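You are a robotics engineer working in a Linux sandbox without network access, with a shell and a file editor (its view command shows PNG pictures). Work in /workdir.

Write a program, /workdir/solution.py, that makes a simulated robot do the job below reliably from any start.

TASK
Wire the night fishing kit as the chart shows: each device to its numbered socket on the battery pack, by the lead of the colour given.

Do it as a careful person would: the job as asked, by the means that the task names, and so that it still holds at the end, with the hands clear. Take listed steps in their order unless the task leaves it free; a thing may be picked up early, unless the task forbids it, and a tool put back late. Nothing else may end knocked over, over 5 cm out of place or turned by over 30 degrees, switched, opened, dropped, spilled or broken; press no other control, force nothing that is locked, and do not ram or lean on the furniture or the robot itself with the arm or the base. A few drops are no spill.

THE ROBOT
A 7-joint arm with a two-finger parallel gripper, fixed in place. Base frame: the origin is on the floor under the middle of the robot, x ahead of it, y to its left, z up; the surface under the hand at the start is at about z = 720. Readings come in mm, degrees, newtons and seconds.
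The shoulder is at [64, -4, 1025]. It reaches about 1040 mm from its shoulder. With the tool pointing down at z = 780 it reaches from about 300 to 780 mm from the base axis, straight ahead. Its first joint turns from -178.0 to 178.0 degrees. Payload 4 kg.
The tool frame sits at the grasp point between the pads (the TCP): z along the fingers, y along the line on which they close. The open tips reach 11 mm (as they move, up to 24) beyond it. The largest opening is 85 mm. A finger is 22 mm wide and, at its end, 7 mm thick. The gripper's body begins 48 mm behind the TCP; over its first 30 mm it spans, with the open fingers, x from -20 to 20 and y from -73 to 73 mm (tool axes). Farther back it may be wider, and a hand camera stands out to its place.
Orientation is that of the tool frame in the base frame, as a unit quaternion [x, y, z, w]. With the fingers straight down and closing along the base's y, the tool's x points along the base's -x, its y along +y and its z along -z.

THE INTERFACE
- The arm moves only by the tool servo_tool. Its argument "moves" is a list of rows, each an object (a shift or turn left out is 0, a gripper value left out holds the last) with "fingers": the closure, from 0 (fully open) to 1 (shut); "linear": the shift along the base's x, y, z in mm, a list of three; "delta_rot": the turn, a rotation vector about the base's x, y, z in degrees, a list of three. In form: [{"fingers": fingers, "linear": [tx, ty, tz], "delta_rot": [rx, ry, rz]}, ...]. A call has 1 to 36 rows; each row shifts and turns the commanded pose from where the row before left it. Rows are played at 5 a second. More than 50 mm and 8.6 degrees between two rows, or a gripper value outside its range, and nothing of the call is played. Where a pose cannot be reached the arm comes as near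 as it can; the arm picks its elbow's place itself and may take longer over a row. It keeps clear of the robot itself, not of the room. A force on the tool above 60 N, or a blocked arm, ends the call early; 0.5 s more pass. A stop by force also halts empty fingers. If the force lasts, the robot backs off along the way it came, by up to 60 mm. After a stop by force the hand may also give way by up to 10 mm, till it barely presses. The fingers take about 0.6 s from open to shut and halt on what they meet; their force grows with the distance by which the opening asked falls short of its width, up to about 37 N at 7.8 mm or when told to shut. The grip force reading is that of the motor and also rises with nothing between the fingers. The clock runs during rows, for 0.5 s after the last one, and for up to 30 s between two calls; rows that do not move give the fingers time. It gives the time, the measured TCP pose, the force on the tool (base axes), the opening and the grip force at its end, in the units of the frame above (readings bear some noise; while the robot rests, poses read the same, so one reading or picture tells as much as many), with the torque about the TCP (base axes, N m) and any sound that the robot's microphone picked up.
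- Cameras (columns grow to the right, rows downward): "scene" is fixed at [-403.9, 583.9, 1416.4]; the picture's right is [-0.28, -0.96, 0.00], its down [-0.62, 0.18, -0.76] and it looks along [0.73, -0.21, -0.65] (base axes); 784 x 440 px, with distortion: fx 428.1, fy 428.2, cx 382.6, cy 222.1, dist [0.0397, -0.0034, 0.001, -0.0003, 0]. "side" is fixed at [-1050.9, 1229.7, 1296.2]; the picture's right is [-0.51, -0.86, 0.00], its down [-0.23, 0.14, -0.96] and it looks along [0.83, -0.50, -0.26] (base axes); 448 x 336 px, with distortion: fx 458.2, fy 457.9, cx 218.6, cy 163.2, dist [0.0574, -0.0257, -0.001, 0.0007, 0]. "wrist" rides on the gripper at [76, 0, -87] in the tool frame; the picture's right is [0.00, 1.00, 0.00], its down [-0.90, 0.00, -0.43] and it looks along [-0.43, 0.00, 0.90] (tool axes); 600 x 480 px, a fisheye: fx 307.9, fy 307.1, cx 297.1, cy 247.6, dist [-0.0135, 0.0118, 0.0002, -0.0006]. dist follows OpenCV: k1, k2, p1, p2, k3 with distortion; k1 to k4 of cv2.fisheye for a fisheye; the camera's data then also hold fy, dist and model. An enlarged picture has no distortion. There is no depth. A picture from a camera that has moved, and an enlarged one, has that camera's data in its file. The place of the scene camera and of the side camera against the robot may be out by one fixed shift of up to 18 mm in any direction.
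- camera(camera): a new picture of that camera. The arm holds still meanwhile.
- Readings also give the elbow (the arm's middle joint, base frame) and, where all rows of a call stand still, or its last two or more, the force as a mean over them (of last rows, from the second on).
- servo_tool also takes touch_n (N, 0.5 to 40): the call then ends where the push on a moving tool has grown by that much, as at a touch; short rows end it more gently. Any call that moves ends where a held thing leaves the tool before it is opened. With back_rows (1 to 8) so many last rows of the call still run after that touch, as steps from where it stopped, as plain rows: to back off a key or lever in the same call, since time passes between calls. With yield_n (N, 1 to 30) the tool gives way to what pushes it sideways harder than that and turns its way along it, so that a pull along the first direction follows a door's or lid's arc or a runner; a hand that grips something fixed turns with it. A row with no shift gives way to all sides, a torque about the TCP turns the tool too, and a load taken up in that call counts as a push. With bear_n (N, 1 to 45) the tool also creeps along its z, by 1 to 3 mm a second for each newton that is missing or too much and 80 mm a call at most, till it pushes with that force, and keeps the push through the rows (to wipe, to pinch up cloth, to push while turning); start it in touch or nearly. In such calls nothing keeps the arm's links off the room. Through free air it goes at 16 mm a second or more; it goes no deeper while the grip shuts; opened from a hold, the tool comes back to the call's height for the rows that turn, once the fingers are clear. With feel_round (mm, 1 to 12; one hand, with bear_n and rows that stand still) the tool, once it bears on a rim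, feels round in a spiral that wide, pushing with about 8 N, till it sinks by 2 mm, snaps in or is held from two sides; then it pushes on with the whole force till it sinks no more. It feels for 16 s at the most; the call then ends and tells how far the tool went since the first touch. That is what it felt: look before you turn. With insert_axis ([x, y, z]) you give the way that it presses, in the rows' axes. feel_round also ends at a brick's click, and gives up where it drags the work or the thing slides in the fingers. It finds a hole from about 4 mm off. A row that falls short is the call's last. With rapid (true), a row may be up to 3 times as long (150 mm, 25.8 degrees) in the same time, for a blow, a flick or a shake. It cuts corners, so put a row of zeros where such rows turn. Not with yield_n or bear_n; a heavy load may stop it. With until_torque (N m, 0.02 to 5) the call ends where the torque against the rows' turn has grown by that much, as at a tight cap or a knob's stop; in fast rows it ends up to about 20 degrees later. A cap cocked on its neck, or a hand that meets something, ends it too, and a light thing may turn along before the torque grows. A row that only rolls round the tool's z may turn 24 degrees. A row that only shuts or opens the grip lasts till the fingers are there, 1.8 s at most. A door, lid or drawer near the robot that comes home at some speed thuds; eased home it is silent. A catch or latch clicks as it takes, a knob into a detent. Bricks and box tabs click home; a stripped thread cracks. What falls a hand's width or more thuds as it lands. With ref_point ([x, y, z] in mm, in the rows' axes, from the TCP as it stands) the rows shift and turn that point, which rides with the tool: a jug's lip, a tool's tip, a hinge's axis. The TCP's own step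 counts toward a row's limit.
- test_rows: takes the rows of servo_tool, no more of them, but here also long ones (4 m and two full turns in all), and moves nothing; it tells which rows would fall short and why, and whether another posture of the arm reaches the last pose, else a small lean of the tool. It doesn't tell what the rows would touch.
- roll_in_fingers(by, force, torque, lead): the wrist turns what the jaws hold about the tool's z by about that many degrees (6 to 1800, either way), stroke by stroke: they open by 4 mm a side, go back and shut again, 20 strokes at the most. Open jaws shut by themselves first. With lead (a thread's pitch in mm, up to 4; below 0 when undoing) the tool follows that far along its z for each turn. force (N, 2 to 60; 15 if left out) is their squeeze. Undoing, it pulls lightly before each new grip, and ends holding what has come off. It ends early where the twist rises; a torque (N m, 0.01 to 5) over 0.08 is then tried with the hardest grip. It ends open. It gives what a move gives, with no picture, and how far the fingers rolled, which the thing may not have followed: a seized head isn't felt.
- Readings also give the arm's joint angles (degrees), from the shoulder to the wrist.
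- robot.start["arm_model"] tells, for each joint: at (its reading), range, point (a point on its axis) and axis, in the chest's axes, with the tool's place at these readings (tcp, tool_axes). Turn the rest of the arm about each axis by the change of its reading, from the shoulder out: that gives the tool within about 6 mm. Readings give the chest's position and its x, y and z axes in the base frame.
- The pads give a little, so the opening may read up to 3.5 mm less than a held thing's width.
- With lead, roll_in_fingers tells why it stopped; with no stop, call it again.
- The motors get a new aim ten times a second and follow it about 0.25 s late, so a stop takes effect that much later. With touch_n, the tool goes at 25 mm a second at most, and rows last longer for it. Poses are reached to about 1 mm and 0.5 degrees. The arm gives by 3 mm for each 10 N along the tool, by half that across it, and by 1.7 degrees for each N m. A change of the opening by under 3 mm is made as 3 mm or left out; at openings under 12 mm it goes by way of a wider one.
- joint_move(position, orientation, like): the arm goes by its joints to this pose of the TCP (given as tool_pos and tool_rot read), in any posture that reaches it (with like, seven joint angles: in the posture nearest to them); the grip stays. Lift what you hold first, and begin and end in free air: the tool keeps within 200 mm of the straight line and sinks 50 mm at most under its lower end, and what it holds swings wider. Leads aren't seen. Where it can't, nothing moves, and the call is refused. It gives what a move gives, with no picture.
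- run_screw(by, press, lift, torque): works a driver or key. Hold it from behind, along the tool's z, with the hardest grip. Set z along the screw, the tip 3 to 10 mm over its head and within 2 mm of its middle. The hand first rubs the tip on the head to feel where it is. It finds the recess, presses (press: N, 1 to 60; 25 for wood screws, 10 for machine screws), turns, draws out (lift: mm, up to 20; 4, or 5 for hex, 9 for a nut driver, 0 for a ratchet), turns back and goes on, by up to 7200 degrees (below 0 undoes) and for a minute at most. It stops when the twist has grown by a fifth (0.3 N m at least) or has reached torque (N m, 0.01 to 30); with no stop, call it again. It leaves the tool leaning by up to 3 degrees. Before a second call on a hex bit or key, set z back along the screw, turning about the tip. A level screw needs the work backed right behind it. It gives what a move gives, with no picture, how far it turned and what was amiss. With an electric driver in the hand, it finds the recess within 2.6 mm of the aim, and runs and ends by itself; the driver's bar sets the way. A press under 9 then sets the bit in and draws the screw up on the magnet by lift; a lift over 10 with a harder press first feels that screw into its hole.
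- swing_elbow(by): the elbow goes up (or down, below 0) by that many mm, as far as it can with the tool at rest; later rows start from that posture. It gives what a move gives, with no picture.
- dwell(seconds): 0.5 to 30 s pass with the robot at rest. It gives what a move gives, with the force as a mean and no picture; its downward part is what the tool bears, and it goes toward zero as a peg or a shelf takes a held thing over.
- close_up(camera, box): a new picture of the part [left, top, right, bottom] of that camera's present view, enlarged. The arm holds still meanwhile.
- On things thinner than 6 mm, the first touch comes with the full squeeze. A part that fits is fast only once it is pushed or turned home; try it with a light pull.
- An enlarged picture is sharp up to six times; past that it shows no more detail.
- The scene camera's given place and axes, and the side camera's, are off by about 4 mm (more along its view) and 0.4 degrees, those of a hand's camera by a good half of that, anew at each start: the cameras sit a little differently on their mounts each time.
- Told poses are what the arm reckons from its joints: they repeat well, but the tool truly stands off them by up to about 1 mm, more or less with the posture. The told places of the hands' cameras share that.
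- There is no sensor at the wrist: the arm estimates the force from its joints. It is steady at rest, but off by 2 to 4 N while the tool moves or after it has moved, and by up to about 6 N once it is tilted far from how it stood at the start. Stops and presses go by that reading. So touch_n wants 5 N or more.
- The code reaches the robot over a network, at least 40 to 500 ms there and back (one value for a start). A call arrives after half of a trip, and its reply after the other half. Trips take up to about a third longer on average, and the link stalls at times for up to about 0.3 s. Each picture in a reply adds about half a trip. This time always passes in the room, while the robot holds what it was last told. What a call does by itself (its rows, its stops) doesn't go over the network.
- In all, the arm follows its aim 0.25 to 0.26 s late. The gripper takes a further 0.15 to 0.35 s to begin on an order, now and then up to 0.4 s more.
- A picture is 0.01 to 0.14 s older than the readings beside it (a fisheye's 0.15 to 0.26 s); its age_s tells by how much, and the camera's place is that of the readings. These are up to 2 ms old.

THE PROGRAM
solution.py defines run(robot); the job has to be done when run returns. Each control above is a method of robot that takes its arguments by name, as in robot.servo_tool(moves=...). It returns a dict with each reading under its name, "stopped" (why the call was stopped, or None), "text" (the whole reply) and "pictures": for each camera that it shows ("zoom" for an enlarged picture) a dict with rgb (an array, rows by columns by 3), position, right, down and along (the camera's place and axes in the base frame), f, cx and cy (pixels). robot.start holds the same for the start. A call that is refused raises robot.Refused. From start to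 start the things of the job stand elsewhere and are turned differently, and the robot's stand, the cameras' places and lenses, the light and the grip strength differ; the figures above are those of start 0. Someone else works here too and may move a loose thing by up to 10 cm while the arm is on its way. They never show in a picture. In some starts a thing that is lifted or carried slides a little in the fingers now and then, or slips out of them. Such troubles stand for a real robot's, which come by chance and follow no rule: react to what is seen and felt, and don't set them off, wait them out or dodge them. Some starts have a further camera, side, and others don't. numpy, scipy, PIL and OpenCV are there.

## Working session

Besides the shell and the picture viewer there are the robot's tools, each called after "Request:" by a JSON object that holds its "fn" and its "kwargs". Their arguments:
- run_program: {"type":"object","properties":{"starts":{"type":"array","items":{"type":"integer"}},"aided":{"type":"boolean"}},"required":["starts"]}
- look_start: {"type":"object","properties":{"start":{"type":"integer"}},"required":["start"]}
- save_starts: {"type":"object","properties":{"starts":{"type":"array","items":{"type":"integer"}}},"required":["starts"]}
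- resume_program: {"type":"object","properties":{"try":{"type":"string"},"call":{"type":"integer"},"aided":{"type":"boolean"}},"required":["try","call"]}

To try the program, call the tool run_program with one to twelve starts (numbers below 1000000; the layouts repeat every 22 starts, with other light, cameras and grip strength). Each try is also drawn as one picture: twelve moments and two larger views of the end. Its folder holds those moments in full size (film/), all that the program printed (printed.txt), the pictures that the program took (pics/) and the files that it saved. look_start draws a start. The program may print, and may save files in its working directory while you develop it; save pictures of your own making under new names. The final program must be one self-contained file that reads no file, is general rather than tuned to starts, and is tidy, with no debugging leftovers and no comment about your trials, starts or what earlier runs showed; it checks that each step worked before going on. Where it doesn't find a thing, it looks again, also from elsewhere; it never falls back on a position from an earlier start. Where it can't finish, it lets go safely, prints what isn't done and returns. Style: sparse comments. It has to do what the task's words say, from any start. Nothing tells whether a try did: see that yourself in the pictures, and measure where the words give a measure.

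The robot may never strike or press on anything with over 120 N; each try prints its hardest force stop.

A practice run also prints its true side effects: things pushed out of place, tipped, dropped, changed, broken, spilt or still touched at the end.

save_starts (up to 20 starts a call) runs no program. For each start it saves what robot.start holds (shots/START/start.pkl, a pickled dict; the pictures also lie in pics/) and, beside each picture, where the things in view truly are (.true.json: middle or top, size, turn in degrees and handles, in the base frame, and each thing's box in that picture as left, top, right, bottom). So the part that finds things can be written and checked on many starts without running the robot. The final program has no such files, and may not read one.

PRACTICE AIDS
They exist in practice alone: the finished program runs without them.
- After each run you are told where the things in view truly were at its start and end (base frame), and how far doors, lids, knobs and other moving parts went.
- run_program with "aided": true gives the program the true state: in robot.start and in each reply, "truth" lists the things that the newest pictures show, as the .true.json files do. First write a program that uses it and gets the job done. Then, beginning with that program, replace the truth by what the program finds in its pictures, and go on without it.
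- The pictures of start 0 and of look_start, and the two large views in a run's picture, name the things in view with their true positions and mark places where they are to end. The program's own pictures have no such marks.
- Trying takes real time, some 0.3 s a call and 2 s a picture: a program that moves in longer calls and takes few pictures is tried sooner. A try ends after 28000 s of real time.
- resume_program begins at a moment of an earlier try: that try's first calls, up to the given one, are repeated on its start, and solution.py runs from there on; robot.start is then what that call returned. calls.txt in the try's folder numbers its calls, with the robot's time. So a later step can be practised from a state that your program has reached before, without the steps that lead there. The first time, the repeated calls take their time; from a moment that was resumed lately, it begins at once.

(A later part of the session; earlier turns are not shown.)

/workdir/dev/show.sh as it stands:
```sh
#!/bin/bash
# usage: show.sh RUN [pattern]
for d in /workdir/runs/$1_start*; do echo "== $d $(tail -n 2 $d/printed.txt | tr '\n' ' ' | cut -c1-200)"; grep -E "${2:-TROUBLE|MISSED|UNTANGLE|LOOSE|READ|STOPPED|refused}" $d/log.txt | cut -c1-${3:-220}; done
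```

```bash
cd /workdir; dev/show.sh 017 "TROUBLE|MISSED|UNTANGLE|LOOSE|READ|STOPPED|refused|CAUGHT|FELL" 200; grep -hE "PUSH|MOVE" runs/017_start{48,57}/log.txt | cut -c1-190
```

```text
== /workdir/runs/017_start27 All four leads are plugged in as the chart shows. t 699.5 {'red': 0, 'green': 0, 'blue': 0, 'white': 2} 
UNTANGLE white hidden False [ 160.  -139.   744.6] -5.44 -> [  69.8 -202.   744.6]
UNTANGLE white hidden False [  75.  -192.   744.6] -11.09 -> [ -34.6 -201.4  744.6]
== /workdir/runs/017_start38 All four leads are plugged in as the chart shows. t 935.8 {'red': 0, 'green': 4, 'blue': 0, 'white': 0} 
UNTANGLE green hidden False [-152.  -180.   744.6] 28.98 -> [ -56.6 -234.7  744.6]
TROUBLE the fingers missed the cable
UNTANGLE green hidden False [-112.  -196.   744.6] 29.04 -> [  -8.5 -233.3  744.6]
  STOPPED stopped in row 8: the force on the tool changed by as much as was asked; the commanded pose now lies on the row's line, as far along as the tool got short by [-13.6 -19.5  -2.6] force [2.4, 
UNTANGLE green hidden False [   5.  -169.   744.6] 12.78 -> [ 100.4 -223.7  744.6]
UNTANGLE green hidden False [  23.  -163.   744.6] 48.09 -> [ 118.4 -217.7  744.6]
== /workdir/runs/017_start48 Not done (the red lead cannot be got hold of): an end of these leads is still loose: red. t 752.8 {'red': 13, 'green': 0, 'blue': 0, 'white': 0} 
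  FELL SHORT [ 0.4  0.6 -0.4] 0.45 [63.5, 59.2, -37.6, 71.5, -131.2, -55.6, -66.3] []
TROUBLE the red lead cannot be got hold of
TROUBLE the red lead cannot be got hold of
TROUBLE the red lead cannot be got hold of
TROUBLE the red lead cannot be got hold of
TROUBLE the red lead cannot be got hold of
TROUBLE the red lead cannot be got hold of
TROUBLE the red lead cannot be got hold of
UNTANGLE red hidden False [  55.  -191.   744.6] -52.02 -> [ -54.6 -181.8  744.6]
UNTANGLE red hidden False [ -26.  -157.   744.6] 7.54 -> [-125.5 -203.8  744.6]
  STOPPED stopped in row 6: the force on the tool changed by as much as was asked; the commanded pose now lies on the row's line, as far along as the tool got short by [-45.4  14.4  -0.3] force [5.7, 
UNTANGLE red hidden False [ -11.  -181.   744.6] -25.3 -> [  88.8 -227.2  744.6]
TROUBLE the red lead cannot be got hold of
TROUBLE the red lead cannot be got hold of
TROUBLE the red lead cannot be got hold of
== /workdir/runs/017_start57 All four leads are plugged in as the chart shows. t 554.4 {'red': 0, 'green': 0, 'blue': 0, 'white': 0} 
MOVE white [ 33.1 -63.2 726.5] -> [ 24.6  -0.  770.7]
  PUSH ['touch_n'] [-3.9  0.2 -1.1] tilt 10.2 [0.0, 1.4, -1.5] ['t: 81.8', 'stopped in row 11: the force on the tool changed b']
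  PUSH ['touch_n'] [ 1.7 -0.  -0.9] tilt 10.12 [-0.8, -1.2, -0.5] ['t: 85.3', 'heard: snap', 'stopped in row 14: the force on the tool changed b']
MOVE blue [-27.5 -95.6 726.5] -> [-19.2   0.  771. ]
  PUSH ['touch_n'] [-8.  -0.5 -1.4] tilt 10.83 [-0.7, 1.1, -0.5] ['t: 135.8', 'stopped in row 7: the force on the tool changed by']
  PUSH ['bear_n', 'feel_round', 'insert_axis'] [-3.3  0.2 -0.2] tilt 6.92 [-1.8, -1.2, 0.6] ['t: 143.6', 'the tool went since the first touch: [2.8, 2.0, 1.', 'stopped in row 8: it sank and 
  PUSH ['touch_n'] [ 1.4  0.2 -0.5] tilt 6.12 [-2.3, -1.4, 0.4] ['t: 146.8', 'heard: snap', 'stopped in row 13: the force on the tool changed b']
MOVE white [176.7 -70.7 726.5] -> [277.9  -0.  771. ]
  PUSH ['touch_n'] [-4.2  0.6 -1.3] tilt 10.16 [1.2, 2.8, -2.9] ['t: 198.7', 'stopped in row 11: the force on the tool changed b']
  PUSH ['touch_n'] [ 2.1  0.5 -1.3] tilt 9.65 [-0.5, -1.0, -0.4] ['t: 202.1', 'heard: snap', 'stopped in row 14: the force on the tool changed b']
MOVE green [-233.1  -54.4  726.5] -> [167.7   0.  770.8]
  PUSH ['touch_n'] [-3.2  0.  -0.9] tilt 10.12 [1.2, 2.6, -2.9] ['t: 278.0', 'stopped in row 12: the force on the tool changed b']
  PUSH ['touch_n'] [ 1.8  0.2 -1. ] tilt 9.97 [-0.7, -0.6, -1.0] ['t: 281.2', 'heard: snap', 'stopped in row 13: the force on the tool changed b']
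MOVE blue [-166.8  -74.1  726.5] -> [-277.9   -0.   771. ]
  PUSH ['touch_n'] [-7.5 -0.  -1.7] tilt 11.41 [0.9, -1.1, -3.1] ['t: 335.0', 'stopped in row 8: the force on the tool changed by']
  PUSH ['bear_n', 'feel_round', 'insert_axis'] [-2.9 -0.4 -0.8] tilt 8.76 [0.6, -1.9, -1.1] ['t: 344.5', 'the tool went since the first touch: [3.6, 2.9, 1.', 'stopped in row 8: it sank and 
  PUSH ['touch_n'] [ 1.  -0.2 -0.7] tilt 7.65 [-0.4, -0.3, -0.1] ['t: 347.9', 'heard: snap', 'stopped in row 14: the force on the tool changed b']
MOVE green [-129.3 -178.6  726.5] -> [-63.1  -0.  770.8]
  PUSH ['touch_n'] [-3.4  0.3 -1.3] tilt 10.02 [2.3, -0.6, -1.9] ['t: 404.9', 'stopped in row 12: the force on the tool changed b']
  PUSH ['touch_n'] [ 1.8  0.4 -0.9] tilt 9.31 [-2.1, -1.4, -1.8] ['t: 408.2', 'heard: snap', 'stopped in row 14: the force on the tool changed b']
MOVE red [ 288.8 -190.1  726.5] -> [ 68.6  -0.  771. ]
  PUSH ['touch_n'] [-4.1  0.  -1.6] tilt 10.89 [0.3, 0.9, -2.6] ['t: 470.1', 'stopped in row 12: the force on the tool changed b']
  PUSH ['touch_n'] [ 1.5  0.  -0.9] tilt 9.32 [0.1, 0.2, -1.2] ['t: 473.6', 'heard: snap', 'stopped in row 15: the force on the tool changed b']
MOVE red [ -33.9 -161.1  726.5] -> [-165.5    0.   771. ]
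  PUSH ['touch_n'] [-5.1  0.1 -1.4] tilt 9.06 [0.9, 0.5, -2.9] ['t: 712.5', 'stopped in row 10: the force on the tool changed b']
  PUSH ['touch_n'] [ 0.9 -0.1 -1.1] tilt 7.74 [-0.4, -0.4, -2.1] ['t: 716.3', 'heard: snap', 'stopped in row 16: the force on the tool changed b']
MOVE white [ 50.9 -50.1 726.5] -> [ 24.7   0.  770.6]
  PUSH ['touch_n'] [-4.3  0.1 -0.8] tilt 10.56 [-0.5, -0.3, 0.1] ['t: 82.3', 'stopped in row 11: the force on the tool changed b']
  PUSH ['touch_n'] [ 1.4  0.1 -0.8] tilt 10.33 [-3.1, -0.4, 0.0] ['t: 86.0', 'heard: snap', 'stopped in row 16: the force on the tool changed b']
MOVE blue [-59.7 -83.5 726.5] -> [-19.4   0.  770.6]
  PUSH ['touch_n'] [-4.3  0.  -1.1] tilt 10.67 [-1.4, -0.2, -0.3] ['t: 135.7', 'stopped in row 11: the force on the tool changed b']
  PUSH ['touch_n'] [ 1.5 -0.1 -1.1] tilt 9.98 [-3.4, 0.1, 0.3] ['t: 139.5', 'heard: snap', 'stopped in row 16: the force on the tool changed b']
MOVE red [108.3 -46.7 726.5] -> [-165.3    0.   770.8]
  PUSH ['touch_n'] [-8.6  0.1 -1.6] tilt 10.33 [-1.1, -0.2, -1.0] ['t: 207.2', 'stopped in row 8: the force on the tool changed by']
  PUSH ['bear_n', 'feel_round', 'insert_axis'] [-4.   0.  -1.8] tilt 10.34 [-1.7, 1.1, -1.1] ['t: 216.5', 'the tool went since the first touch: [2.7, -1.2, -', 'stopped in row 8: it sank and
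  PUSH ['touch_n'] [ 0.5  0.  -1.6] tilt 9.78 [-0.1, 0.4, -0.9] ['t: 219.2', 'heard: snap', 'stopped in row 10: the force on the tool changed b']
MOVE red [ 159.8 -139.7  726.5] -> [ 68.7   0.  770.6]
  PUSH ['touch_n'] [-3.2  0.1 -1.2] tilt 11.71 [1.7, -0.1, -0.1] ['t: 275.7', 'stopped in row 12: the force on the tool changed b']
  PUSH ['touch_n'] [ 2.5  0.2 -1.4] tilt 11.48 [-3.7, -0.6, 0.4] ['t: 279.2', 'heard: snap', 'stopped in row 15: the force on the tool changed b']
MOVE white [189.8 -55.  726.5] -> [277.4   0.  771.1]
  PUSH ['touch_n'] [-4.  -0.1 -1.2] tilt 10.67 [0.2, -0.2, -2.0] ['t: 331.0', 'stopped in row 11: the force on the tool changed b']
  PUSH ['touch_n'] [ 2.2 -0.2 -0.7] tilt 9.52 [-2.9, 0.8, -1.2] ['t: 334.6', 'heard: snap', 'stopped in row 15: the force on the tool changed b']
MOVE green [-207.  -127.1  726.5] -> [167.5   0.  771. ]
  PUSH ['touch_n'] [-4.1  0.2 -1.3] tilt 10.91 [-1.6, 0.4, -2.3] ['t: 403.6', 'stopped in row 11: the force on the tool changed b']
  PUSH ['touch_n'] [ 2.  -0.1 -1.2] tilt 10.33 [-5.0, 1.4, 0.4] ['t: 407.1', 'heard: snap', 'stopped in row 15: the force on the tool changed b']
MOVE blue [-200.   -49.2  726.5] -> [-277.4    0.   770.5]
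  PUSH ['touch_n'] [-6.   0.1 -1. ] tilt 9.87 [-1.9, -0.4, 0.3] ['t: 458.8', 'stopped in row 11: the force on the tool changed b']
  PUSH ['touch_n'] [ 1.4  0.2 -1.3] tilt 9.76 [-2.3, -0.5, -1.9] ['t: 462.5', 'heard: snap', 'stopped in row 16: the force on the tool changed b']
MOVE green [-138.9 -188.2  726.5] -> [-63.3   0.  770.7]
  PUSH ['touch_n'] [-6.2  0.1 -1.3] tilt 10.55 [-2.6, -1.6, -0.5] ['t: 520.1', 'stopped in row 11: the force on the tool changed b']
  PUSH ['touch_n'] [ 1.5 -0.  -1.2] tilt 10.33 [-3.2, -0.6, -1.2] ['t: 524.0', 'heard: snap', 'stopped in row 16: the force on the tool changed b']
```

```bash
cd /workdir; ls; wc -l dev/p*.py; cat dev/p4_job.py
```

```text
dev
log.txt
pics
runs
shots
solution.py
start0
v
  364 dev/p1_vision.py
  196 dev/p2_plugs.py
  128 dev/p3_arm.py
  619 dev/p4_job.py
    7 dev/pics.py
 1314 total
from p3_arm import *


@dataclass
class Grip:
    """A way to take hold; direct if the plug can go from it straight into a socket."""
    position: np.ndarray
    yaw: float
    tilt: float
    width: float
    cost: float
    direct: bool = False


def hand_points(width):
    """Points round the fingers, the gripper's body and the camera, in tool axes."""
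    slices = [(24, -11, 11, width / 2 + 7), (5, -11, 11, width / 2 + 14), (-20, -14, 14, width / 2 + 30),
              (-40, -20, 20, 56), (-64, -20, 20, 66), (-70, -25, 100, 45), (-130, -45, 100, 45)]
    return np.array([(x, y, z) for z, back, front, half in slices
                     for x in (back, front) for y in np.linspace(-half, half, 7)])


def grip_position(point, floor, frame):
    """Where the TCP stands with that point between the pads and the fingertips just down to floor."""
    x, _, z = frame.as_matrix().T
    lowest = FINGERTIP * z[2] - PAD_HALF * abs(x[2])
    return point + z * (floor - lowest - point[2]) / z[2]


def footprint(centre, yaw, along, across):
    """Points on both sides of a line through centre, 1 mm apart."""
    across = np.arange(*across)
    return grid(centre, heading(yaw), heading(yaw + 90), np.arange(*along), np.hstack([-across, across]))


def seat(colour, socket, board):
    return level_plug(colour, socket - HALF_BODY * board.n, board.yaw)


class Job:
    def __init__(self, robot):
        self.robot, self.arm = robot, Arm(robot)
        self.board, self.plan, self.held = None, None, None
        self.sockets, self.seated, self.loose = {}, {}, []
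        self.setbacks = dict.fromkeys(COLOURS, 0)

    def find_kit(self):
        arm, yaws = self.arm, np.arange(-100, 101, 1.5)
        score, board = find_board([View(self.robot.start["pictures"]["scene"])], yaws, 4.0)
        views = []
        for bearing in (20, 70, -30):
            if score > 0.3:
                break
            self.swing(heading(bearing) * 420 + UP * (BENCH + 320), bearing)
            views.append(arm.look())
            score, board = find_board(views, yaws, 4.0)
        if score <= 0.3:
            raise Trouble("the board with the kit was not found")
        self.board, arm.facing = board, board.yaw
        self.swing(board.world(0, -170, BENCH + 280), board.yaw)
        self.calibrate()
        score, board = find_board(self.overview(), board.yaw + np.arange(-4, 4.1, 0.5), 2.0)
        if score > 0.3:
            self.board = board

    def jump(self, position, yaw, tilt, posture):
        try:
            self.arm.note(self.robot.joint_move(position=position.tolist(), like=[yaw_of(position) - 12] + posture,
                                                orientation=tool_frame(yaw, tilt).as_quat().tolist()))
            log("jump", tilt, self.arm.reply["joint angles"])  # DEV
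            return True
        except self.robot.Refused:
            log("jump refused", tilt)  # DEV
            return False

    def swing(self, position, yaw):
        """Takes the posture with the wrist flipped, in which the hand can turn both ways."""
        for radius, aside in itertools.product((560, 620), (0, -25, 25)):
            if self.jump(position, yaw, 0, FLIPPED):
                return
            halfway = heading(yaw + aside) * radius + UP * (BENCH + 330)
            if not self.jump(halfway, yaw + aside, 50, HALF_FLIPPED):
                self.jump(halfway, yaw + aside, 50, UNFLIPPED)
                self.jump(halfway, yaw + aside, 50, HALF_FLIPPED)
        if not self.jump(position, yaw, 0, FLIPPED):
            self.arm.go(position, yaw, 0)

    def calibrate(self):
        arm = self.arm
        arm.open(FULL_OPENING)
        for u in (0, 120, -120):
            arm.go(self.board.world(u, -210, BENCH + 130), self.board.yaw, 0)
            view = arm.zoom(arm.world([[0, 58, 0], [0, -58, 0]]))
            shift, quality = camera_shift(view, arm.position, arm.rotation)
            log("shift", shift, quality)  # DEV
            if quality > 0.6:
                arm.mount = arm.mount + shift
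                return
        raise Trouble("the fingers were not made out in the hand's picture")

    def rise(self):
        if self.arm.position[2] < ABOVE_KIT - 15:
            self.arm.go(np.array([*self.arm.position[:2], ABOVE_KIT]))

    def overview(self, offset=0.0):
        arm, board = self.arm, self.board
        self.rise()
        arm.open(FULL_OPENING)
        side = 1 if board.local(arm.position)[0] > 0 else -1
        views = []
        for u in (230, 0, -230):
            place = board.world(side * u + offset, -85, ABOVE_KIT)
            if not arm.move(place, board.yaw, -8, step=45):
                self.swing(board.world(0, -170, BENCH + 280), board.yaw)
                arm.go(place, board.yaw, -8)
            views.append(arm.look())
        return views

    def read_wiring(self):
        arm = self.arm
        for offset, height in ((0, 0), (30, 15), (-30, -10)):
            try:
                views = []
                side = 1 if self.board.local(arm.position)[0] > 0 else -1
                for u in side * np.array([240, 120, 0, -120, -240]) + offset:
                    arm.go(self.board.world(u, -60, BENCH + 148 + height), self.board.yaw, 25)
                    views.append(arm.zoom(np.array([self.board.world(u + du, 0, BENCH + 60) for du in (-125, 125)])))
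                board, sockets = locate_sockets(views, self.board)
                log("sockets", board.local(sockets).T.round(1).tolist() if sockets else None)  # DEV
                if len(sockets) != 8:
                    raise Trouble(f"{len(sockets)} sockets were found instead of 8")
                self.board = board = Board(np.mean([sockets[0], sockets[-1]], 0) * [1, 1, 0], board.yaw)
                arm.go(board.world(offset, -60, BENCH + 325 + 2 * height), board.yaw, 48)
                chart = read_chart(arm.zoom(np.array([board.world(u, 280, BENCH + 170) for u in (-260, 260)])), board)
                self.sockets = wiring(chart, sockets, views, board)
                log("board", board.origin, board.yaw, {c: [round(board.local(s)[0]) for s in v] for c, v in self.sockets.items()})  # DEV
                return
            except Trouble as trouble:
                log("READ", trouble)  # DEV
                last = trouble
        raise last

    def survey(self, offset):
        """Notes which sockets have their plugs and where the other plugs lie."""
        views = self.overview(offset)
        self.plan = Plan(views, self.board, (-620, 560), (-400, 0))
        self.loose = []
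        for colour, sockets in self.sockets.items():
            self.seated[colour] = [self.in_socket(colour, socket, views) for socket in sockets]
            self.loose += find_plugs(self.plan, views, colour)[:self.seated[colour].count(False)]
        log("SURVEY t", self.arm.reply["t"], {c[0]: "".join("X" if s else "-" for s in v) for c, v in self.seated.items()}, [f"{p.colour[0]}({self.board.local(p.centre)[0]:.0f},{self.board.local(p.centre)[1]:.0f},{wrap(p.yaw - self.board.yaw):.0f},q{p.quality:.2f})" for p in self.loose])  # DEV

    def in_socket(self, colour, socket, views):
        view = min(views, key=lambda v: abs((v.position - socket) @ self.board.u))
        return self.gap(colour, socket, view) is not None

    def gap(self, colour, socket, view):
        """How far the plug in that socket stands out, or None if none is seen there."""
        home = seat(colour, socket, self.board)
        plug = max((fit_plug(home.nudged([-out, 0, 0, 0, 0, 0]), [view], [4, 2, 0.2, 2, 0.5, 3], reaches=(4, 2, 1.5, 1))
                    for out in (0, 6)), key=lambda fit: fit.quality)
        along, aside, _ = home.local(plug.centre)
        if view.dist is None: log("  seated", home.local(plug.centre), "q", plug.quality); dev_hold(self, view, home, plug)  # DEV
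        return -along if plug.quality > 0.4 and abs(aside) < 5 and -BARREL - 1 < along < 5 else None

    def open_sockets(self):
        return [(colour, socket) for colour, sockets in self.sockets.items()
                for socket, seated in zip(sockets, self.seated.get(colour, [False, False])) if not seated]

    def anchors(self, colour):
        return [s for s, seated in zip(self.sockets[colour], self.seated[colour]) if seated]

    def hand_fits(self, position, yaw, tilt, width):
        """Whether the arm reaches that pose with the hand clear of the kit and of the plugs in it."""
        frame = tool_frame(yaw, tilt)
        if abs(self.arm.unwound(yaw) - self.arm.facing - WRIST_MIDDLE) > 165:
            return False
        if any(np.linalg.norm(self.arm.in_reach(p, frame) - p) > 0.1 for p in (position, position + HOVER * UP)):
            return False
        u, n, z = self.board.local(position + frame.apply(hand_points(width))).T
        hit = (abs(u) < BOARD_LENGTH / 2 + 15) & (n > np.where(z < BOARD_TOP + 4, -BOARD_LIP - 5, -5))
        for socket in (s for colour in self.sockets for s in self.anchors(colour)):
            hit |= (abs(u - self.board.local(socket)[0]) < 17) & (n > -45) & (z < socket[2] + 12)
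        return not np.any(hit & (z < ABOVE_KIT - 35))

    def hanging(self, plan, colour):
        """Where the other leads hang in the air from their sockets."""
        found = np.zeros_like(plan.bench, np.float32)
        for other in (c for c in COLOURS if c != colour):
            anchors = self.anchors(other)
            for socket in anchors:
                near = np.linalg.norm(plan.points - socket, axis=-1) < HANGING * len(anchors) ** 2
                found = np.maximum(found, plan.maps[other] * near)
        return found

    def behind_bow(self, ends, points):
        """Whether these points lie between the board and the bow of a lead that joins the two sockets."""
        (first, _, _), (second, _, _) = self.board.local(ends)
        u, n, _ = np.moveaxis(self.board.local(points), -1, 0)
        stub = 2 * HALF_BODY + RELIEF
        return np.hypot((2 * u - first - second) / (abs(first - second) + 30), np.minimum(n + stub, 0) / (BOW - stub)) < 1

    def bows(self):
        return [sockets for colour, sockets in self.sockets.items() if all(self.seated[colour])]

    def fenced_in(self, points):
        return sum((self.behind_bow(ends, points) for ends in self.bows()), np.zeros(np.shape(points)[:-1])) > 0

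    def plan_grip(self, plug, plan):
        """The best grip on a lying plug, or None where something is in the fingers' way."""
        foreign = np.max([plan.maps[c] for c in COLOURS if c != plug.colour], 0)
        hanging = self.hanging(plan, plug.colour)
        others = [p for p in self.loose if p.colour != plug.colour or np.linalg.norm(p.centre - plug.centre) > 12]
        raised = plug.centre[2] - LYING
        options = []
        for along, width in itertools.product((-3, 0, -6, -9, -12), (25, 21, 18)):
            point = plug.points([along, 0, 0])
            if plan.at(foreign, footprint(point, plug.yaw, (-12, 13), (0.5, 5))).sum() > 8:
                continue
            if plan.at(hanging, footprint(point, plug.yaw, (-22, 15), (0.5, width / 2 + 5))).sum() > 8:
                continue
            room = footprint(point, plug.yaw, (-12, 13), (7.5, width / 2 + 8.5))
            if plan.at(plan.bench, room).min() == 0 or any(
                    np.all(abs(p.local(room)[..., :2] + [3, 0]) < [HALF_BODY + 5, HALF_WIDTH + 0.5], -1).any() for p in others):
                continue
            own = plan.at(plan.maps[plug.colour], room) * (abs(plug.local(room)[..., 1]) > 12)
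            crowded = (plan.at(foreign, room) + own).sum() > 4
            floor = BENCH + max(raised + 1.2, 5.0 * crowded)
            cost = 2 * abs(along + 3) + 2 * (25 - width) + 40 * (floor > BENCH + raised + 2.5)
            options.append((cost, point, floor, width))
        grips = []
        for (cost, point, floor, width), (turn, lean, extra) in itertools.product(options, LEANS):
            tilt = lean + plug.pitch * np.cos(np.radians(turn))
            position = grip_position(point, floor, tool_frame(plug.yaw + turn, tilt))
            grips.append(Grip(position, plug.yaw + turn, tilt, width, cost + extra, turn == 0 and lean > 5))
        grips.sort(key=lambda grip: grip.cost)
        return next((g for g in grips if self.hand_fits(g.position, g.yaw, g.tilt, g.width)), None)

    def socket_for(self, plug):
        """The socket that a loose plug is to go in, and a cost. A lead's ends are not to pass each other."""
        u = self.board.u
        sockets = sorted((s for c, s in self.open_sockets() if c == plug.colour), key=lambda s: s @ u)
        twins = [p for p in self.loose if p.colour == plug.colour and p is not plug]
        if len(sockets) == 1:
            return sockets[0], 0
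        if not twins:
            return max(sockets, key=lambda s: np.linalg.norm(s - plug.centre)), 500
        side = np.sign((plug.centre - twins[0].centre) @ u)
        socket = sockets[int(side > 0)]
        return socket, 1500 * (side * (socket - twins[0].centre) @ u < 20)

    def trapped(self, plug, bows):
        """Whether the plug could only get to its socket by winding its cable round another lead."""
        socket, _ = self.socket_for(plug)
        return any(self.behind_bow(ends, plug.centre) and not self.behind_bow(ends, socket) for ends in bows)

    def next_move(self):
        """The easiest plug to put in next, and its socket."""
        moves = []
        for plug in self.loose:
            grip = self.plan_grip(plug, self.plan)
            if grip is None or self.trapped(plug, self.bows()):
                continue
            socket, cost = self.socket_for(plug)
            cost += np.linalg.norm(socket - plug.centre) + 3 * grip.cost + 150 * self.setbacks[plug.colour]
            if self.anchors(plug.colour):
                ends = self.sockets[plug.colour]
                cost += sum(300 * self.behind_bow(ends, p.centre) + 700 * self.trapped(p, [ends])
                            for p in self.loose if p is not plug)
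            moves.append((cost, plug, socket))
        return min(moves, key=lambda move: move[0], default=(0, None, None))[1:]

    def inspect(self, plug):
        """Looks at a plug from straight above, then from where the hand will come down. Gives it and its grip."""
        arm, board = self.arm, self.board
        above = plug.centre * [1, 1, 0] + 63 * board.n + ABOVE_KIT * UP
        arm.go(above, board.yaw, -8, step=45)
        top = arm.zoom_at(plug.centre, 55)
        plug = fit_plug(plug, [top], [5, 5, 0.3, 1, 1, 10])
        if plug.quality < 0.5:
            raise Trouble("the plug is no longer where it was")
        u, n, _ = board.local(plug.centre).round()
        plan = Plan([top], board, (u - 55, u + 55), (n - 55, n + 55))
        grip = self.plan_grip(plug, plan)
        if grip is None:
< truncated lines 301-352 >
...our, arm.world(held.centre), arm.rotation * held.rotation)

    def check_hold(self, spread, tolerance):
        """Measures how the plug sits between the pads now; one picture can only tell a small slide."""
        arm, expected = self.arm, self.in_hand()
        if not self.holds_plug():
            raise Trouble("the plug slipped out of the fingers")
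        view = arm.zoom_at(expected.centre, 32)
        plug = fit_plug(expected, [view], spread, ends_only=True)
        slide = np.linalg.norm(plug.centre - expected.centre)
        log("  hold", expected.local(plug.centre), "pitch", plug.pitch - expected.pitch, "q", plug.quality)  # DEV
        dev_hold(self, view, expected, plug)  # DEV
        top = grid(plug.points([0, 0, HALF_WIDTH]), plug.axis, plug.rotation.apply([0, 1, 0]), np.arange(-11, 12), np.arange(-5, 6))
        caught = max(view.sample(view.map(c), top).mean() for c in COLOURS if c != plug.colour)
        if caught > 0.01: log("  CAUGHT", caught)  # DEV
        if caught > 0.12:
            raise Trouble("another lead is caught between the fingers")
        if plug.quality < 0.28 or slide > tolerance or abs(plug.pitch - expected.pitch) > 2.5 * tolerance:
            raise Trouble("the plug has shifted in the fingers")
        self.held = Plug(plug.colour, arm.local(plug.centre), arm.rotation.inv() * plug.rotation)

    def steer(self, centre, yaw, touch=14, **how):
        """Brings the held plug to that place, level and pointing along yaw."""
        axis = self.held.axis
        if axis[0] > 0:
            yaw, axis = yaw + 180, -axis
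        tilt = np.degrees(np.arctan2(axis[2], -axis[0]))
        arrived = self.arm.move(centre - tool_frame(yaw, tilt).apply(self.held.centre), yaw, tilt, touch=touch, **how)
        if not self.holds_plug():
            raise Trouble("the plug slipped out of the fingers")
        return arrived

    def carry(self, u, n):
        """Takes the held plug low over the bench, round the outside of the leads that are already in."""
        board, plug = self.board, self.in_hand()
        start_u, start_n, _ = board.local(plug.centre)
        turn, way = wrap(plug.yaw - board.yaw), np.sign(u - start_u)
        passed = [s for c in COLOURS if c != plug.colour for s in self.anchors(c)
                  if min(u, start_u) < board.local(s)[0] < max(u, start_u)]
        route = [(start_u, start_n, turn)]
        if abs(u - start_u) > (140 if passed else 230) and not self.fenced_in(plug.centre):
            line = -BOW - 20 if self.anchors(plug.colour) else TOW_LINE
            route += [(start_u + 70 * way, line, -30 * way), (u - 60 * way, line, -30 * way)]
        elif abs(turn) > 45 and start_n > -130 and not self.fenced_in(plug.centre):
            route.append((start_u, -130, turn))
        if abs(turn) > 45:
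            route.append((u, -110, 0))
        for way_u, way_n, way_turn in route + [(u, n, 0)]:
            if not self.steer(board.world(way_u, way_n, CARRYING), board.yaw + way_turn, step=20):
                raise Trouble("the lead caught on something")

    def push(self, socket, spiral):
        """Enters the held plug, feeling for the mouth if need be, and presses it home. Tells whether it snapped."""
        ahead, heard = self.board.n, []

        def enters(moves, **how):
            heard.append(self.arm.note(self.robot.servo_tool(moves=moves, **how))["text"])
            log("  PUSH", list(how), seat("", socket, self.board).local(self.in_hand().centre), "tilt", self.arm.tilt, self.arm.reply["ft_force"], [l[:50] for l in heard[-1].split("\n") if "went" in l or "heard" in l or "stopped" in l or l.startswith("t:")])  # DEV
            return (socket - self.in_hand().centre) @ ahead < HALF_BODY + BARREL - 3.5

        forward = [{"linear": (1.5 * ahead).tolist()}] * 16
        if enters(forward, touch_n=8) or enters(still(8), bear_n=10, feel_round=spiral, insert_axis=ahead.tolist()):
            enters(forward, touch_n=PRESS)
        return any("heard" in line and "snap" in line for text in heard for line in text.splitlines())

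    def insert(self, socket):
        arm, board = self.arm, self.board
        before = socket - (HALF_BODY + BARREL + 7) * board.n
        self.carry(board.local(socket)[0], -50)
        self.check_hold(SLIDE, tolerance=3.0)
        if not self.steer(np.array([*before[:2], CARRYING]), board.yaw):
            raise Trouble("the way to the socket is blocked")
        for spiral in (4, 7):
            if not self.steer(before, board.yaw, step=8):
                raise Trouble("the way to the socket is blocked")
            self.check_hold(SLIDE, tolerance=3.0)
            self.steer(before + 2 * board.n, board.yaw, step=8, within=0.8)
            if self.push(socket, spiral):
                return
            log("  MISSED")  # DEV
            arm.move(arm.position - (BARREL + 8) * board.n, step=6)
        raise Trouble("the plug did not go into its socket")

    def release(self, width=25):
        arm = self.arm
        arm.open(width)
        self.held = None
        arm.move(arm.world([0, 0, -45]), step=15)

    def put_down(self):
        """Lays the held plug on a clear part of the bench, or where it is if it has not been lifted."""
        arm, board, plug = self.arm, self.board, self.in_hand()
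        if plug.centre[2] > LYING + 25:
            u, n, _ = board.local(plug.centre)
            spot = self.free_spot(plug.colour, plug.centre)
            if self.steer(board.world(u, min(n, -60), CARRYING), plug.yaw, step=15):
                self.steer(np.array([*spot[:2], CARRYING]), board.yaw, step=20)
        floor = grip_position(arm.position, BENCH + 1.2, arm.rotation)[2]
        drop = min(arm.position[2] - floor, self.in_hand().centre[2] - LYING)
        arm.move(arm.position - drop * UP, step=6, touch=7)
        self.release()

    def let_go(self):
        if self.held is not None and self.holds_plug():
            try:
                self.put_down()
                return
            except Trouble:
                pass
        self.release(max(self.arm.width + 8, 25) if self.arm.width < 40 else self.arm.width)

    def freedom(self, colour):
        """A score for each spot of the bench as a place to leave a part of that lead."""
        plan = self.plan
        taken = (np.max([plan.maps[c] for c in COLOURS if c != colour], 0) > 0.5) | (plan.bench == 0)
        taken |= self.fenced_in(plan.points)
        score = np.minimum(cv2.distanceTransform((~taken).astype(np.uint8), cv2.DIST_L2, 3), 40) - 50 * taken
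        u, n, _ = np.moveaxis(self.board.local(plan.points), -1, 0)
        score -= 2 * np.maximum(abs(n + 175) - 60, 0) + np.maximum(abs(u) - 330, 0)
        for socket in self.anchors(colour):
            score -= np.maximum(np.linalg.norm(plan.points - socket, axis=-1) - 0.8 * CABLE, 0)
        return score

    def free_spot(self, colour, near):
        score = self.freedom(colour) - 0.1 * np.linalg.norm(self.plan.points - near, axis=-1)
        return self.plan.points[np.unravel_index(score.argmax(), score.shape)]

    def connect(self, plug, socket):
        log("MOVE", plug.colour, self.board.local(plug.centre), "->", self.board.local(socket))  # DEV
        plug, grip = self.inspect(plug)
        self.pick(plug, grip)
        if grip.direct:
            self.insert(socket)
            self.release()
        else:
            self.steer(np.array([*plug.centre[:2], CARRYING]), plug.yaw, step=20)
            self.put_down()

    def cable_grips(self, colour):
        """Places where a lead's cable lies free on the bench."""
        plan, board = self.plan, self.board
        cable = cv2.GaussianBlur(plan.maps[colour] * plan.bench, (0, 0), 1.5)
        dy, dx = np.gradient(cable)
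        across = np.degrees(np.arctan2(*(cv2.GaussianBlur(m, (0, 0), 5) for m in (2 * dx * dy, dx * dx - dy * dy)))) / 2
        foreign = np.max([plan.maps[c] for c in COLOURS if c != colour], 0)
        grips = []
        for row, col in peaks(cable, 0.55, 8, most=80):
            point = plan.points[row, col] * [1, 1, 0] + (BENCH + CABLE_RADIUS) * UP
            yaw = board.yaw + across[row, col]
            room = footprint(point, yaw, (-13, 14), (0.5, 19))
            beside = footprint(point, yaw, (-13, 14), (6.5, 19))
            if (plan.at(foreign, room).sum() + plan.at(plan.maps[colour], beside).sum() > 4
                    or plan.at(plan.bench, room).min() == 0 or self.fenced_in(room).any()
                    or any(np.linalg.norm(point - socket) < 130 for socket in self.anchors(colour))):
                continue
            position = grip_position(point, BENCH + 0.6, tool_frame(yaw, 0))
            if self.hand_fits(position, yaw, 0, 22):
                grips.append(Grip(position, yaw, 0, 22, 0))
        return grips

    def untangle(self, colour):
        """Draws a plug that is hidden or hemmed in out into the open by its cable."""
        arm, plan = self.arm, self.plan
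        grips = self.cable_grips(colour)
        if not grips:
            raise Trouble(f"the {colour} lead cannot be got hold of")
        plugs = [p for p in self.loose if p.colour == colour]
        turn = self.setbacks[colour]
        if len(plugs) < self.seated[colour].count(False):
            known = [p.centre for p in plugs] + self.anchors(colour) or [self.board.world(0, -160, BENCH)]
            grips.sort(key=lambda g: -min(np.linalg.norm(g.position - k) for k in known))
            plug = None
        else:
            plug = plugs[turn % len(plugs)]
            grips.sort(key=lambda g: np.linalg.norm(g.position - plug.points([-40, 0, 0])))
        grip = grips[2 * (turn % 3) % len(grips)]
        ends = grip.position + np.array([far * heading(yaw) for far in (70, 110) for yaw in range(0, 360, 10)])
        score = plan.at(self.freedom(colour).astype(np.float32), ends)
        if plug:
            score += 0.7 * np.minimum(np.linalg.norm(ends - plug.centre, axis=-1) - np.linalg.norm(grip.position - plug.centre), 90)
        end = ends[score.argmax()]
        log("UNTANGLE", colour, "hidden", plug is None, self.board.local(grip.position), wrap(grip.yaw - self.board.yaw), "->", self.board.local(end))  # DEV
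        arm.open(grip.width)
        arm.go(np.array([*grip.position[:2], ABOVE_KIT]), grip.yaw, grip.tilt)
        arm.go(grip.position + HOVER * UP)
        self.take(grip)
        log("  shut", arm.width)  # DEV
        if not 0.8 < arm.width < 2 * CABLE_RADIUS + 2:
            raise Trouble("the fingers missed the cable")
        if arm.move(grip.position + 10 * UP, step=8, touch=10):
            arm.move(end + 10 * UP, step=15, touch=10)
        arm.move(np.array([*arm.position[:2], end[2] + 4]), step=6, touch=7)
        self.release()

    def confirm(self):
        """Looks closely at every plug and presses home one that stands out. Tells whether all were in."""
        arm, board = self.arm, self.board
        side = 1 if board.local(arm.position)[0] > 0 else -1
        seats = [(colour, socket) for colour, sockets in self.sockets.items() for socket in sockets]
        for colour, socket in sorted(seats, key=lambda s: -side * s[1] @ board.u):
            arm.go(board.world(board.local(socket)[0], -45, BENCH + 150), board.yaw, 15)
            gap = self.gap(colour, socket, arm.zoom_at(socket - HALF_BODY * board.n, 35))
            if gap is None or gap > 2.5:
                log("LOOSE", colour, gap)  # DEV
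                self.press_home(colour, socket, gap or 0.0)
                return False
        return True

    def press_home(self, colour, socket, gap):
        plug = seat(colour, socket - gap * self.board.n, self.board)
        frame = tool_frame(plug.yaw, 10)
        grip = Grip(grip_position(plug.points([-4, 0, 0]), plug.centre[2] - HALF_WIDTH, frame), plug.yaw, 10, 25, 0)
        self.arm.open(grip.width)
        self.arm.go(grip.position + HOVER * UP, grip.yaw, grip.tilt)
        self.pick(plug, grip)
        self.push(socket, 1)
        self.release()

    def wire(self):
        failed = dict.fromkeys(COLOURS, 0)
        for _ in range(MOST_MOVES):
            self.survey(offset=(0, 35, -35)[sum(self.setbacks.values()) % 3])
            wanting = [colour for colour, _ in self.open_sockets()]
            plug, socket = self.next_move()
            colour = plug.colour if plug else min(wanting or COLOURS, key=self.setbacks.get)
            try:
                if not wanting:
                    if self.confirm():
                        return
                elif plug and failed[colour] < 3:
                    self.connect(plug, socket)
                    failed[colour] = 0
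                else:
                    failed[colour] = 0
                    self.untangle(colour)
                    self.setbacks[colour] += 1
            except Trouble as trouble:
                log("TROUBLE", trouble)  # DEV
                self.setbacks[colour] += 1
                failed[colour] += 3 if isinstance(trouble, HemmedIn) else 1
                self.let_go()
                if sum(self.setbacks.values()) > 12: raise  # DEV
        raise Trouble("too many tries")

    def withdraw(self):
        try:
            if self.held is not None:
                self.let_go()
            self.rise()
        except (Trouble, self.robot.Refused):
            print("The hand could not be raised clear of the kit.")

    def unfinished(self):
        if not self.sockets:
            return "no lead is plugged in"
        colours = sorted({colour for colour, _ in self.open_sockets()})
        return f"an end of these leads is still loose: {', '.join(colours)}" if colours else "a plug may not be fully home"


def dev_hold(job, view, expected, plug, count=[0]):  # DEV
    import pickle; count[0] += 1  # DEV
    im = view.rgb.astype(np.uint8)[:, :, ::-1].copy()  # DEV
    for p, col in ((expected, (255, 0, 255)), (plug, (0, 255, 255))):  # DEV
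        loc, nr, rad, sc = outline(p, view)  # DEV
        for q in view.project(p.points(loc)) + nr * rad[:, None]: cv2.circle(im, tuple((q * 16).astype(int)), 24, col, -1, cv2.LINE_AA, 4)  # DEV
    cv2.imwrite(f"hold{count[0]:02d}.jpg", im)  # DEV
    log("    pic", count[0])  # DEV
    if "truth" in job.robot.start:  # DEV
        T = [t for t in job.robot.camera(camera="wrist")["truth"] if t["name"] == plug.colour + " plug"]  # DEV
        if T:  # DEV
            t = min(T, key=lambda t: np.linalg.norm(t["centre"] - plug.centre))  # DEV
            log("    truth-fit", plug.local(t["centre"]), "z", t["centre"][2], "tilt", t.get("tilt"), "fitpitch", plug.pitch, "yaw", wrap(2 * (t["yaw"] + 90 - plug.yaw)) / 2)  # DEV
def run(robot):
    job = Job(robot)
    try:
        job.find_kit()
        job.read_wiring()
        job.wire()
        print("All four leads are plugged in as the chart shows.")
    except (Trouble, robot.Refused) as trouble:
        print(f"Not done ({trouble}): {job.unfinished()}.")
    job.withdraw()
    print("t", job.arm.reply["t"], job.setbacks)  # DEV
```

```bash
cd /workdir; sed -n 296,356p dev/p4_job.py; sed -n 1,110p dev/p1_vision.py
```

```text
        fits = [fit_plug(Plug(plug.colour, plug.centre + lift * sight, plug.rotation), pair, [5, 5, 6, 3, 8, 10])
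                for lift in (0, 7, 14, 22)]
        plug = max(fits, key=lambda fit: fit.quality)
        log("  seen", board.local(plug.centre), "yaw", wrap(plug.yaw - board.yaw), "pitch", plug.pitch, "q", plug.quality)  # DEV
        dev_hold(self, pair[1], plug, plug)  # DEV
        if plug.centre[2] < LYING + 3.3 and -8 < plug.pitch < 3:
            flat = level_plug(plug.colour, [*plug.centre[:2], LYING], plug.yaw)
            plug = fit_plug(flat, pair[1:], [3, 3, 0.1, 0.5, 0.5, 3])
        final = self.plan_grip(plug, plan)
        if plug.quality < 0.45 or final is None or abs(wrap(final.yaw - grip.yaw)) > 30:
            raise Trouble("the plug is not as it looked from above")
        log("  grip", plug.local(final.position), "tilt", final.tilt, "w", final.width, "cost", final.cost, final.direct)  # DEV
        return plug, final

    def take(self, grip):
        arm = self.arm
        arm.open(grip.width)
        arm.go(grip.position + 16 * UP, grip.yaw, grip.tilt, step=12, touch=10, within=0.9)
        arm.move(grip.position, grip.yaw, grip.tilt, step=4, touch=7, within=1.0)
        log("  down", arm.position - grip.position, arm.reply["ft_force"])  # DEV
        if arm.position[2] > grip.position[2] + 4.5:
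            raise Trouble("the fingers met something on the way down")
        arm.shut()

    def pick(self, plug, grip):
        arm = self.arm
        self.take(grip)
        log("  shut", arm.width, arm.reply["gripper_force"], arm.reply["ft_force"])  # DEV
        if not self.holds_plug():
            raise Trouble("the fingers did not close on the plug alone")
        centre = arm.local(plug.centre) * [1, 0, 1]
        axis = unit(arm.rotation.inv().apply(plug.axis) * [1, 0, 1])
        side = np.array([0, -np.sign(axis[0]), 0])
        self.held = Plug(plug.colour, centre, Rotation.from_matrix(np.column_stack([axis, side, np.cross(axis, side)])))
        self.check_hold([2, 0.3, 0.7, 0.5, 3, 0.5], tolerance=4.0)

    def holds_plug(self):
        return 2 * HALF_WIDTH - 3.5 < self.arm.width < 2 * HALF_WIDTH + 2

    def in_hand(self):
        arm, held = self.arm, self.held
        return Plug(held.colour, arm.world(held.centre), arm.rotation * held.rotation)

    def check_hold(self, spread, tolerance):
        """Measures how the plug sits between the pads now; one picture can only tell a small slide."""
        arm, expected = self.arm, self.in_hand()
        if not self.holds_plug():
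            raise Trouble("the plug slipped out of the fingers")
        view = arm.zoom_at(expected.centre, 32)
        plug = fit_plug(expected, [view], spread, ends_only=True)
        slide = np.linalg.norm(plug.centre - expected.centre)
        log("  hold", expected.local(plug.centre), "pitch", plug.pitch - expected.pitch, "q", plug.quality)  # DEV
        dev_hold(self, view, expected, plug)  # DEV
        top = grid(plug.points([0, 0, HALF_WIDTH]), plug.axis, plug.rotation.apply([0, 1, 0]), np.arange(-11, 12), np.arange(-5, 6))
        caught = max(view.sample(view.map(c), top).mean() for c in COLOURS if c != plug.colour)
        if caught > 0.01: log("  CAUGHT", caught)  # DEV
        if caught > 0.12:
            raise Trouble("another lead is caught between the fingers")
        if plug.quality < 0.28 or slide > tolerance or abs(plug.pitch - expected.pitch) > 2.5 * tolerance:
            raise Trouble("the plug has shifted in the fingers")
        self.held = Plug(plug.colour, arm.local(plug.centre), arm.rotation.inv() * plug.rotation)
"""Wire the night fishing kit as its chart shows.

Lengths are in mm and angles in degrees. The board's frame has u along the row of
sockets (to the right, seen from the front), n into the sockets and z up.
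"""
import itertools
from dataclasses import dataclass
from functools import cached_property

import cv2
import numpy as np
from scipy.spatial.transform import Rotation

UP = np.array([0.0, 0.0, 1.0])
BENCH = 720.0
BENCH_TINT = np.array([-0.67, 0.05, 4.8])
COLOURS = ("red", "green", "blue", "white")
PRIMARIES = {"red": (0, 0.2, 0.8), "green": (1, 0.0, 0.5), "blue": (2, 0.46, 0.68)}

BOARD_LENGTH = 690.0
BOARD_LIP = 12.0
BOARD_TOP = BENCH + 12.0
CHART_LEAN = 27.0

HALF_BODY = 14.0
HALF_WIDTH = 6.5
ROUNDING = 2.0
BARREL = 10.0
RELIEF = 10.0
RELIEF_RADII = (4.7, 2.9)
CABLE_RADIUS = 2.25
CABLE = 360.0
LYING = BENCH + HALF_WIDTH

FULL_OPENING = 85.0
WRIST_MIDDLE = 20.0
ELBOW_RANGE = (142.0, 16.0)
LEAST_LEAN = 6.0
FINGERTIP = 24.0
UNFLIPPED = [15, -30, 120, 70, 20, 90]
HALF_FLIPPED = [15, -30, 120, -110, -25, -70]
FLIPPED = [30, -35, 90, -160, -70, -35]
PAD_HALF = 11.0
PAD_EDGES = (((11.0, 43.9, -20.0), (11.0, 43.9, 5.0)),
             ((7.0, 42.6, 10.0), (-7.0, 42.6, 10.0)),
             ((-11.0, 42.6, 5.0), (-11.0, 42.6, -15.0)))

ABOVE_KIT = BENCH + 235.0
CARRYING = BENCH + 80.0
HOVER = 60.0
TOW_LINE = -210.0
HANGING = 150.0
BOW = 155.0
PRESS = 27.0
SLIDE = (3, 0.3, 3, 0.5, 4, 0.5)
LEANS = ((0, 10, 0), (0, 22, 30), (0, 0, 100), (0, -15, 110), (180, 10, 120), (180, -10, 130))
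MOST_MOVES = 45


LOG = []  # DEV
def log(*words):  # DEV
    if not LOG: LOG.append(open("log.txt", "w")); np.set_printoptions(precision=1, suppress=True, linewidth=250)  # DEV
    print(*[round(float(w), 2) if isinstance(w, (float, np.floating)) else w for w in words], file=LOG[0], flush=True)  # DEV
class Trouble(Exception):
    """A step did not work out."""


class HemmedIn(Trouble):
    """There is no room for the fingers."""


def unit(v):
    v = np.asarray(v, float)
    return v / (np.linalg.norm(v, axis=-1, keepdims=True) + 1e-12)


def heading(yaw):
    return np.array([np.cos(np.radians(yaw)), np.sin(np.radians(yaw)), 0.0])


def yaw_of(v):
    return np.degrees(np.arctan2(v[1], v[0]))


def wrap(angle):
    return (angle + 180.0) % 360.0 - 180.0


def grid(origin, across, down, xs, ys):
    x, y = np.meshgrid(xs, ys)
    return origin + x[..., None] * across + y[..., None] * down


def ramp(x, low, high):
    return np.clip((x - low) / (high - low), 0.0, 1.0)


def peaks(score, least, apart, most=20):
    score, found = score.copy(), []
    while len(found) < most:
        row, col = np.unravel_index(score.argmax(), score.shape)
        if score[row, col] < least:
            break
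        found.append((row, col))
        cv2.circle(score, (int(col), int(row)), int(apart), -1.0, -1)
    return found


def vertex(before, at, after):
    return np.clip(0.5 * (before - after) / np.minimum(before - 2 * at + after, -1e-9), -0.5, 0.5)
```

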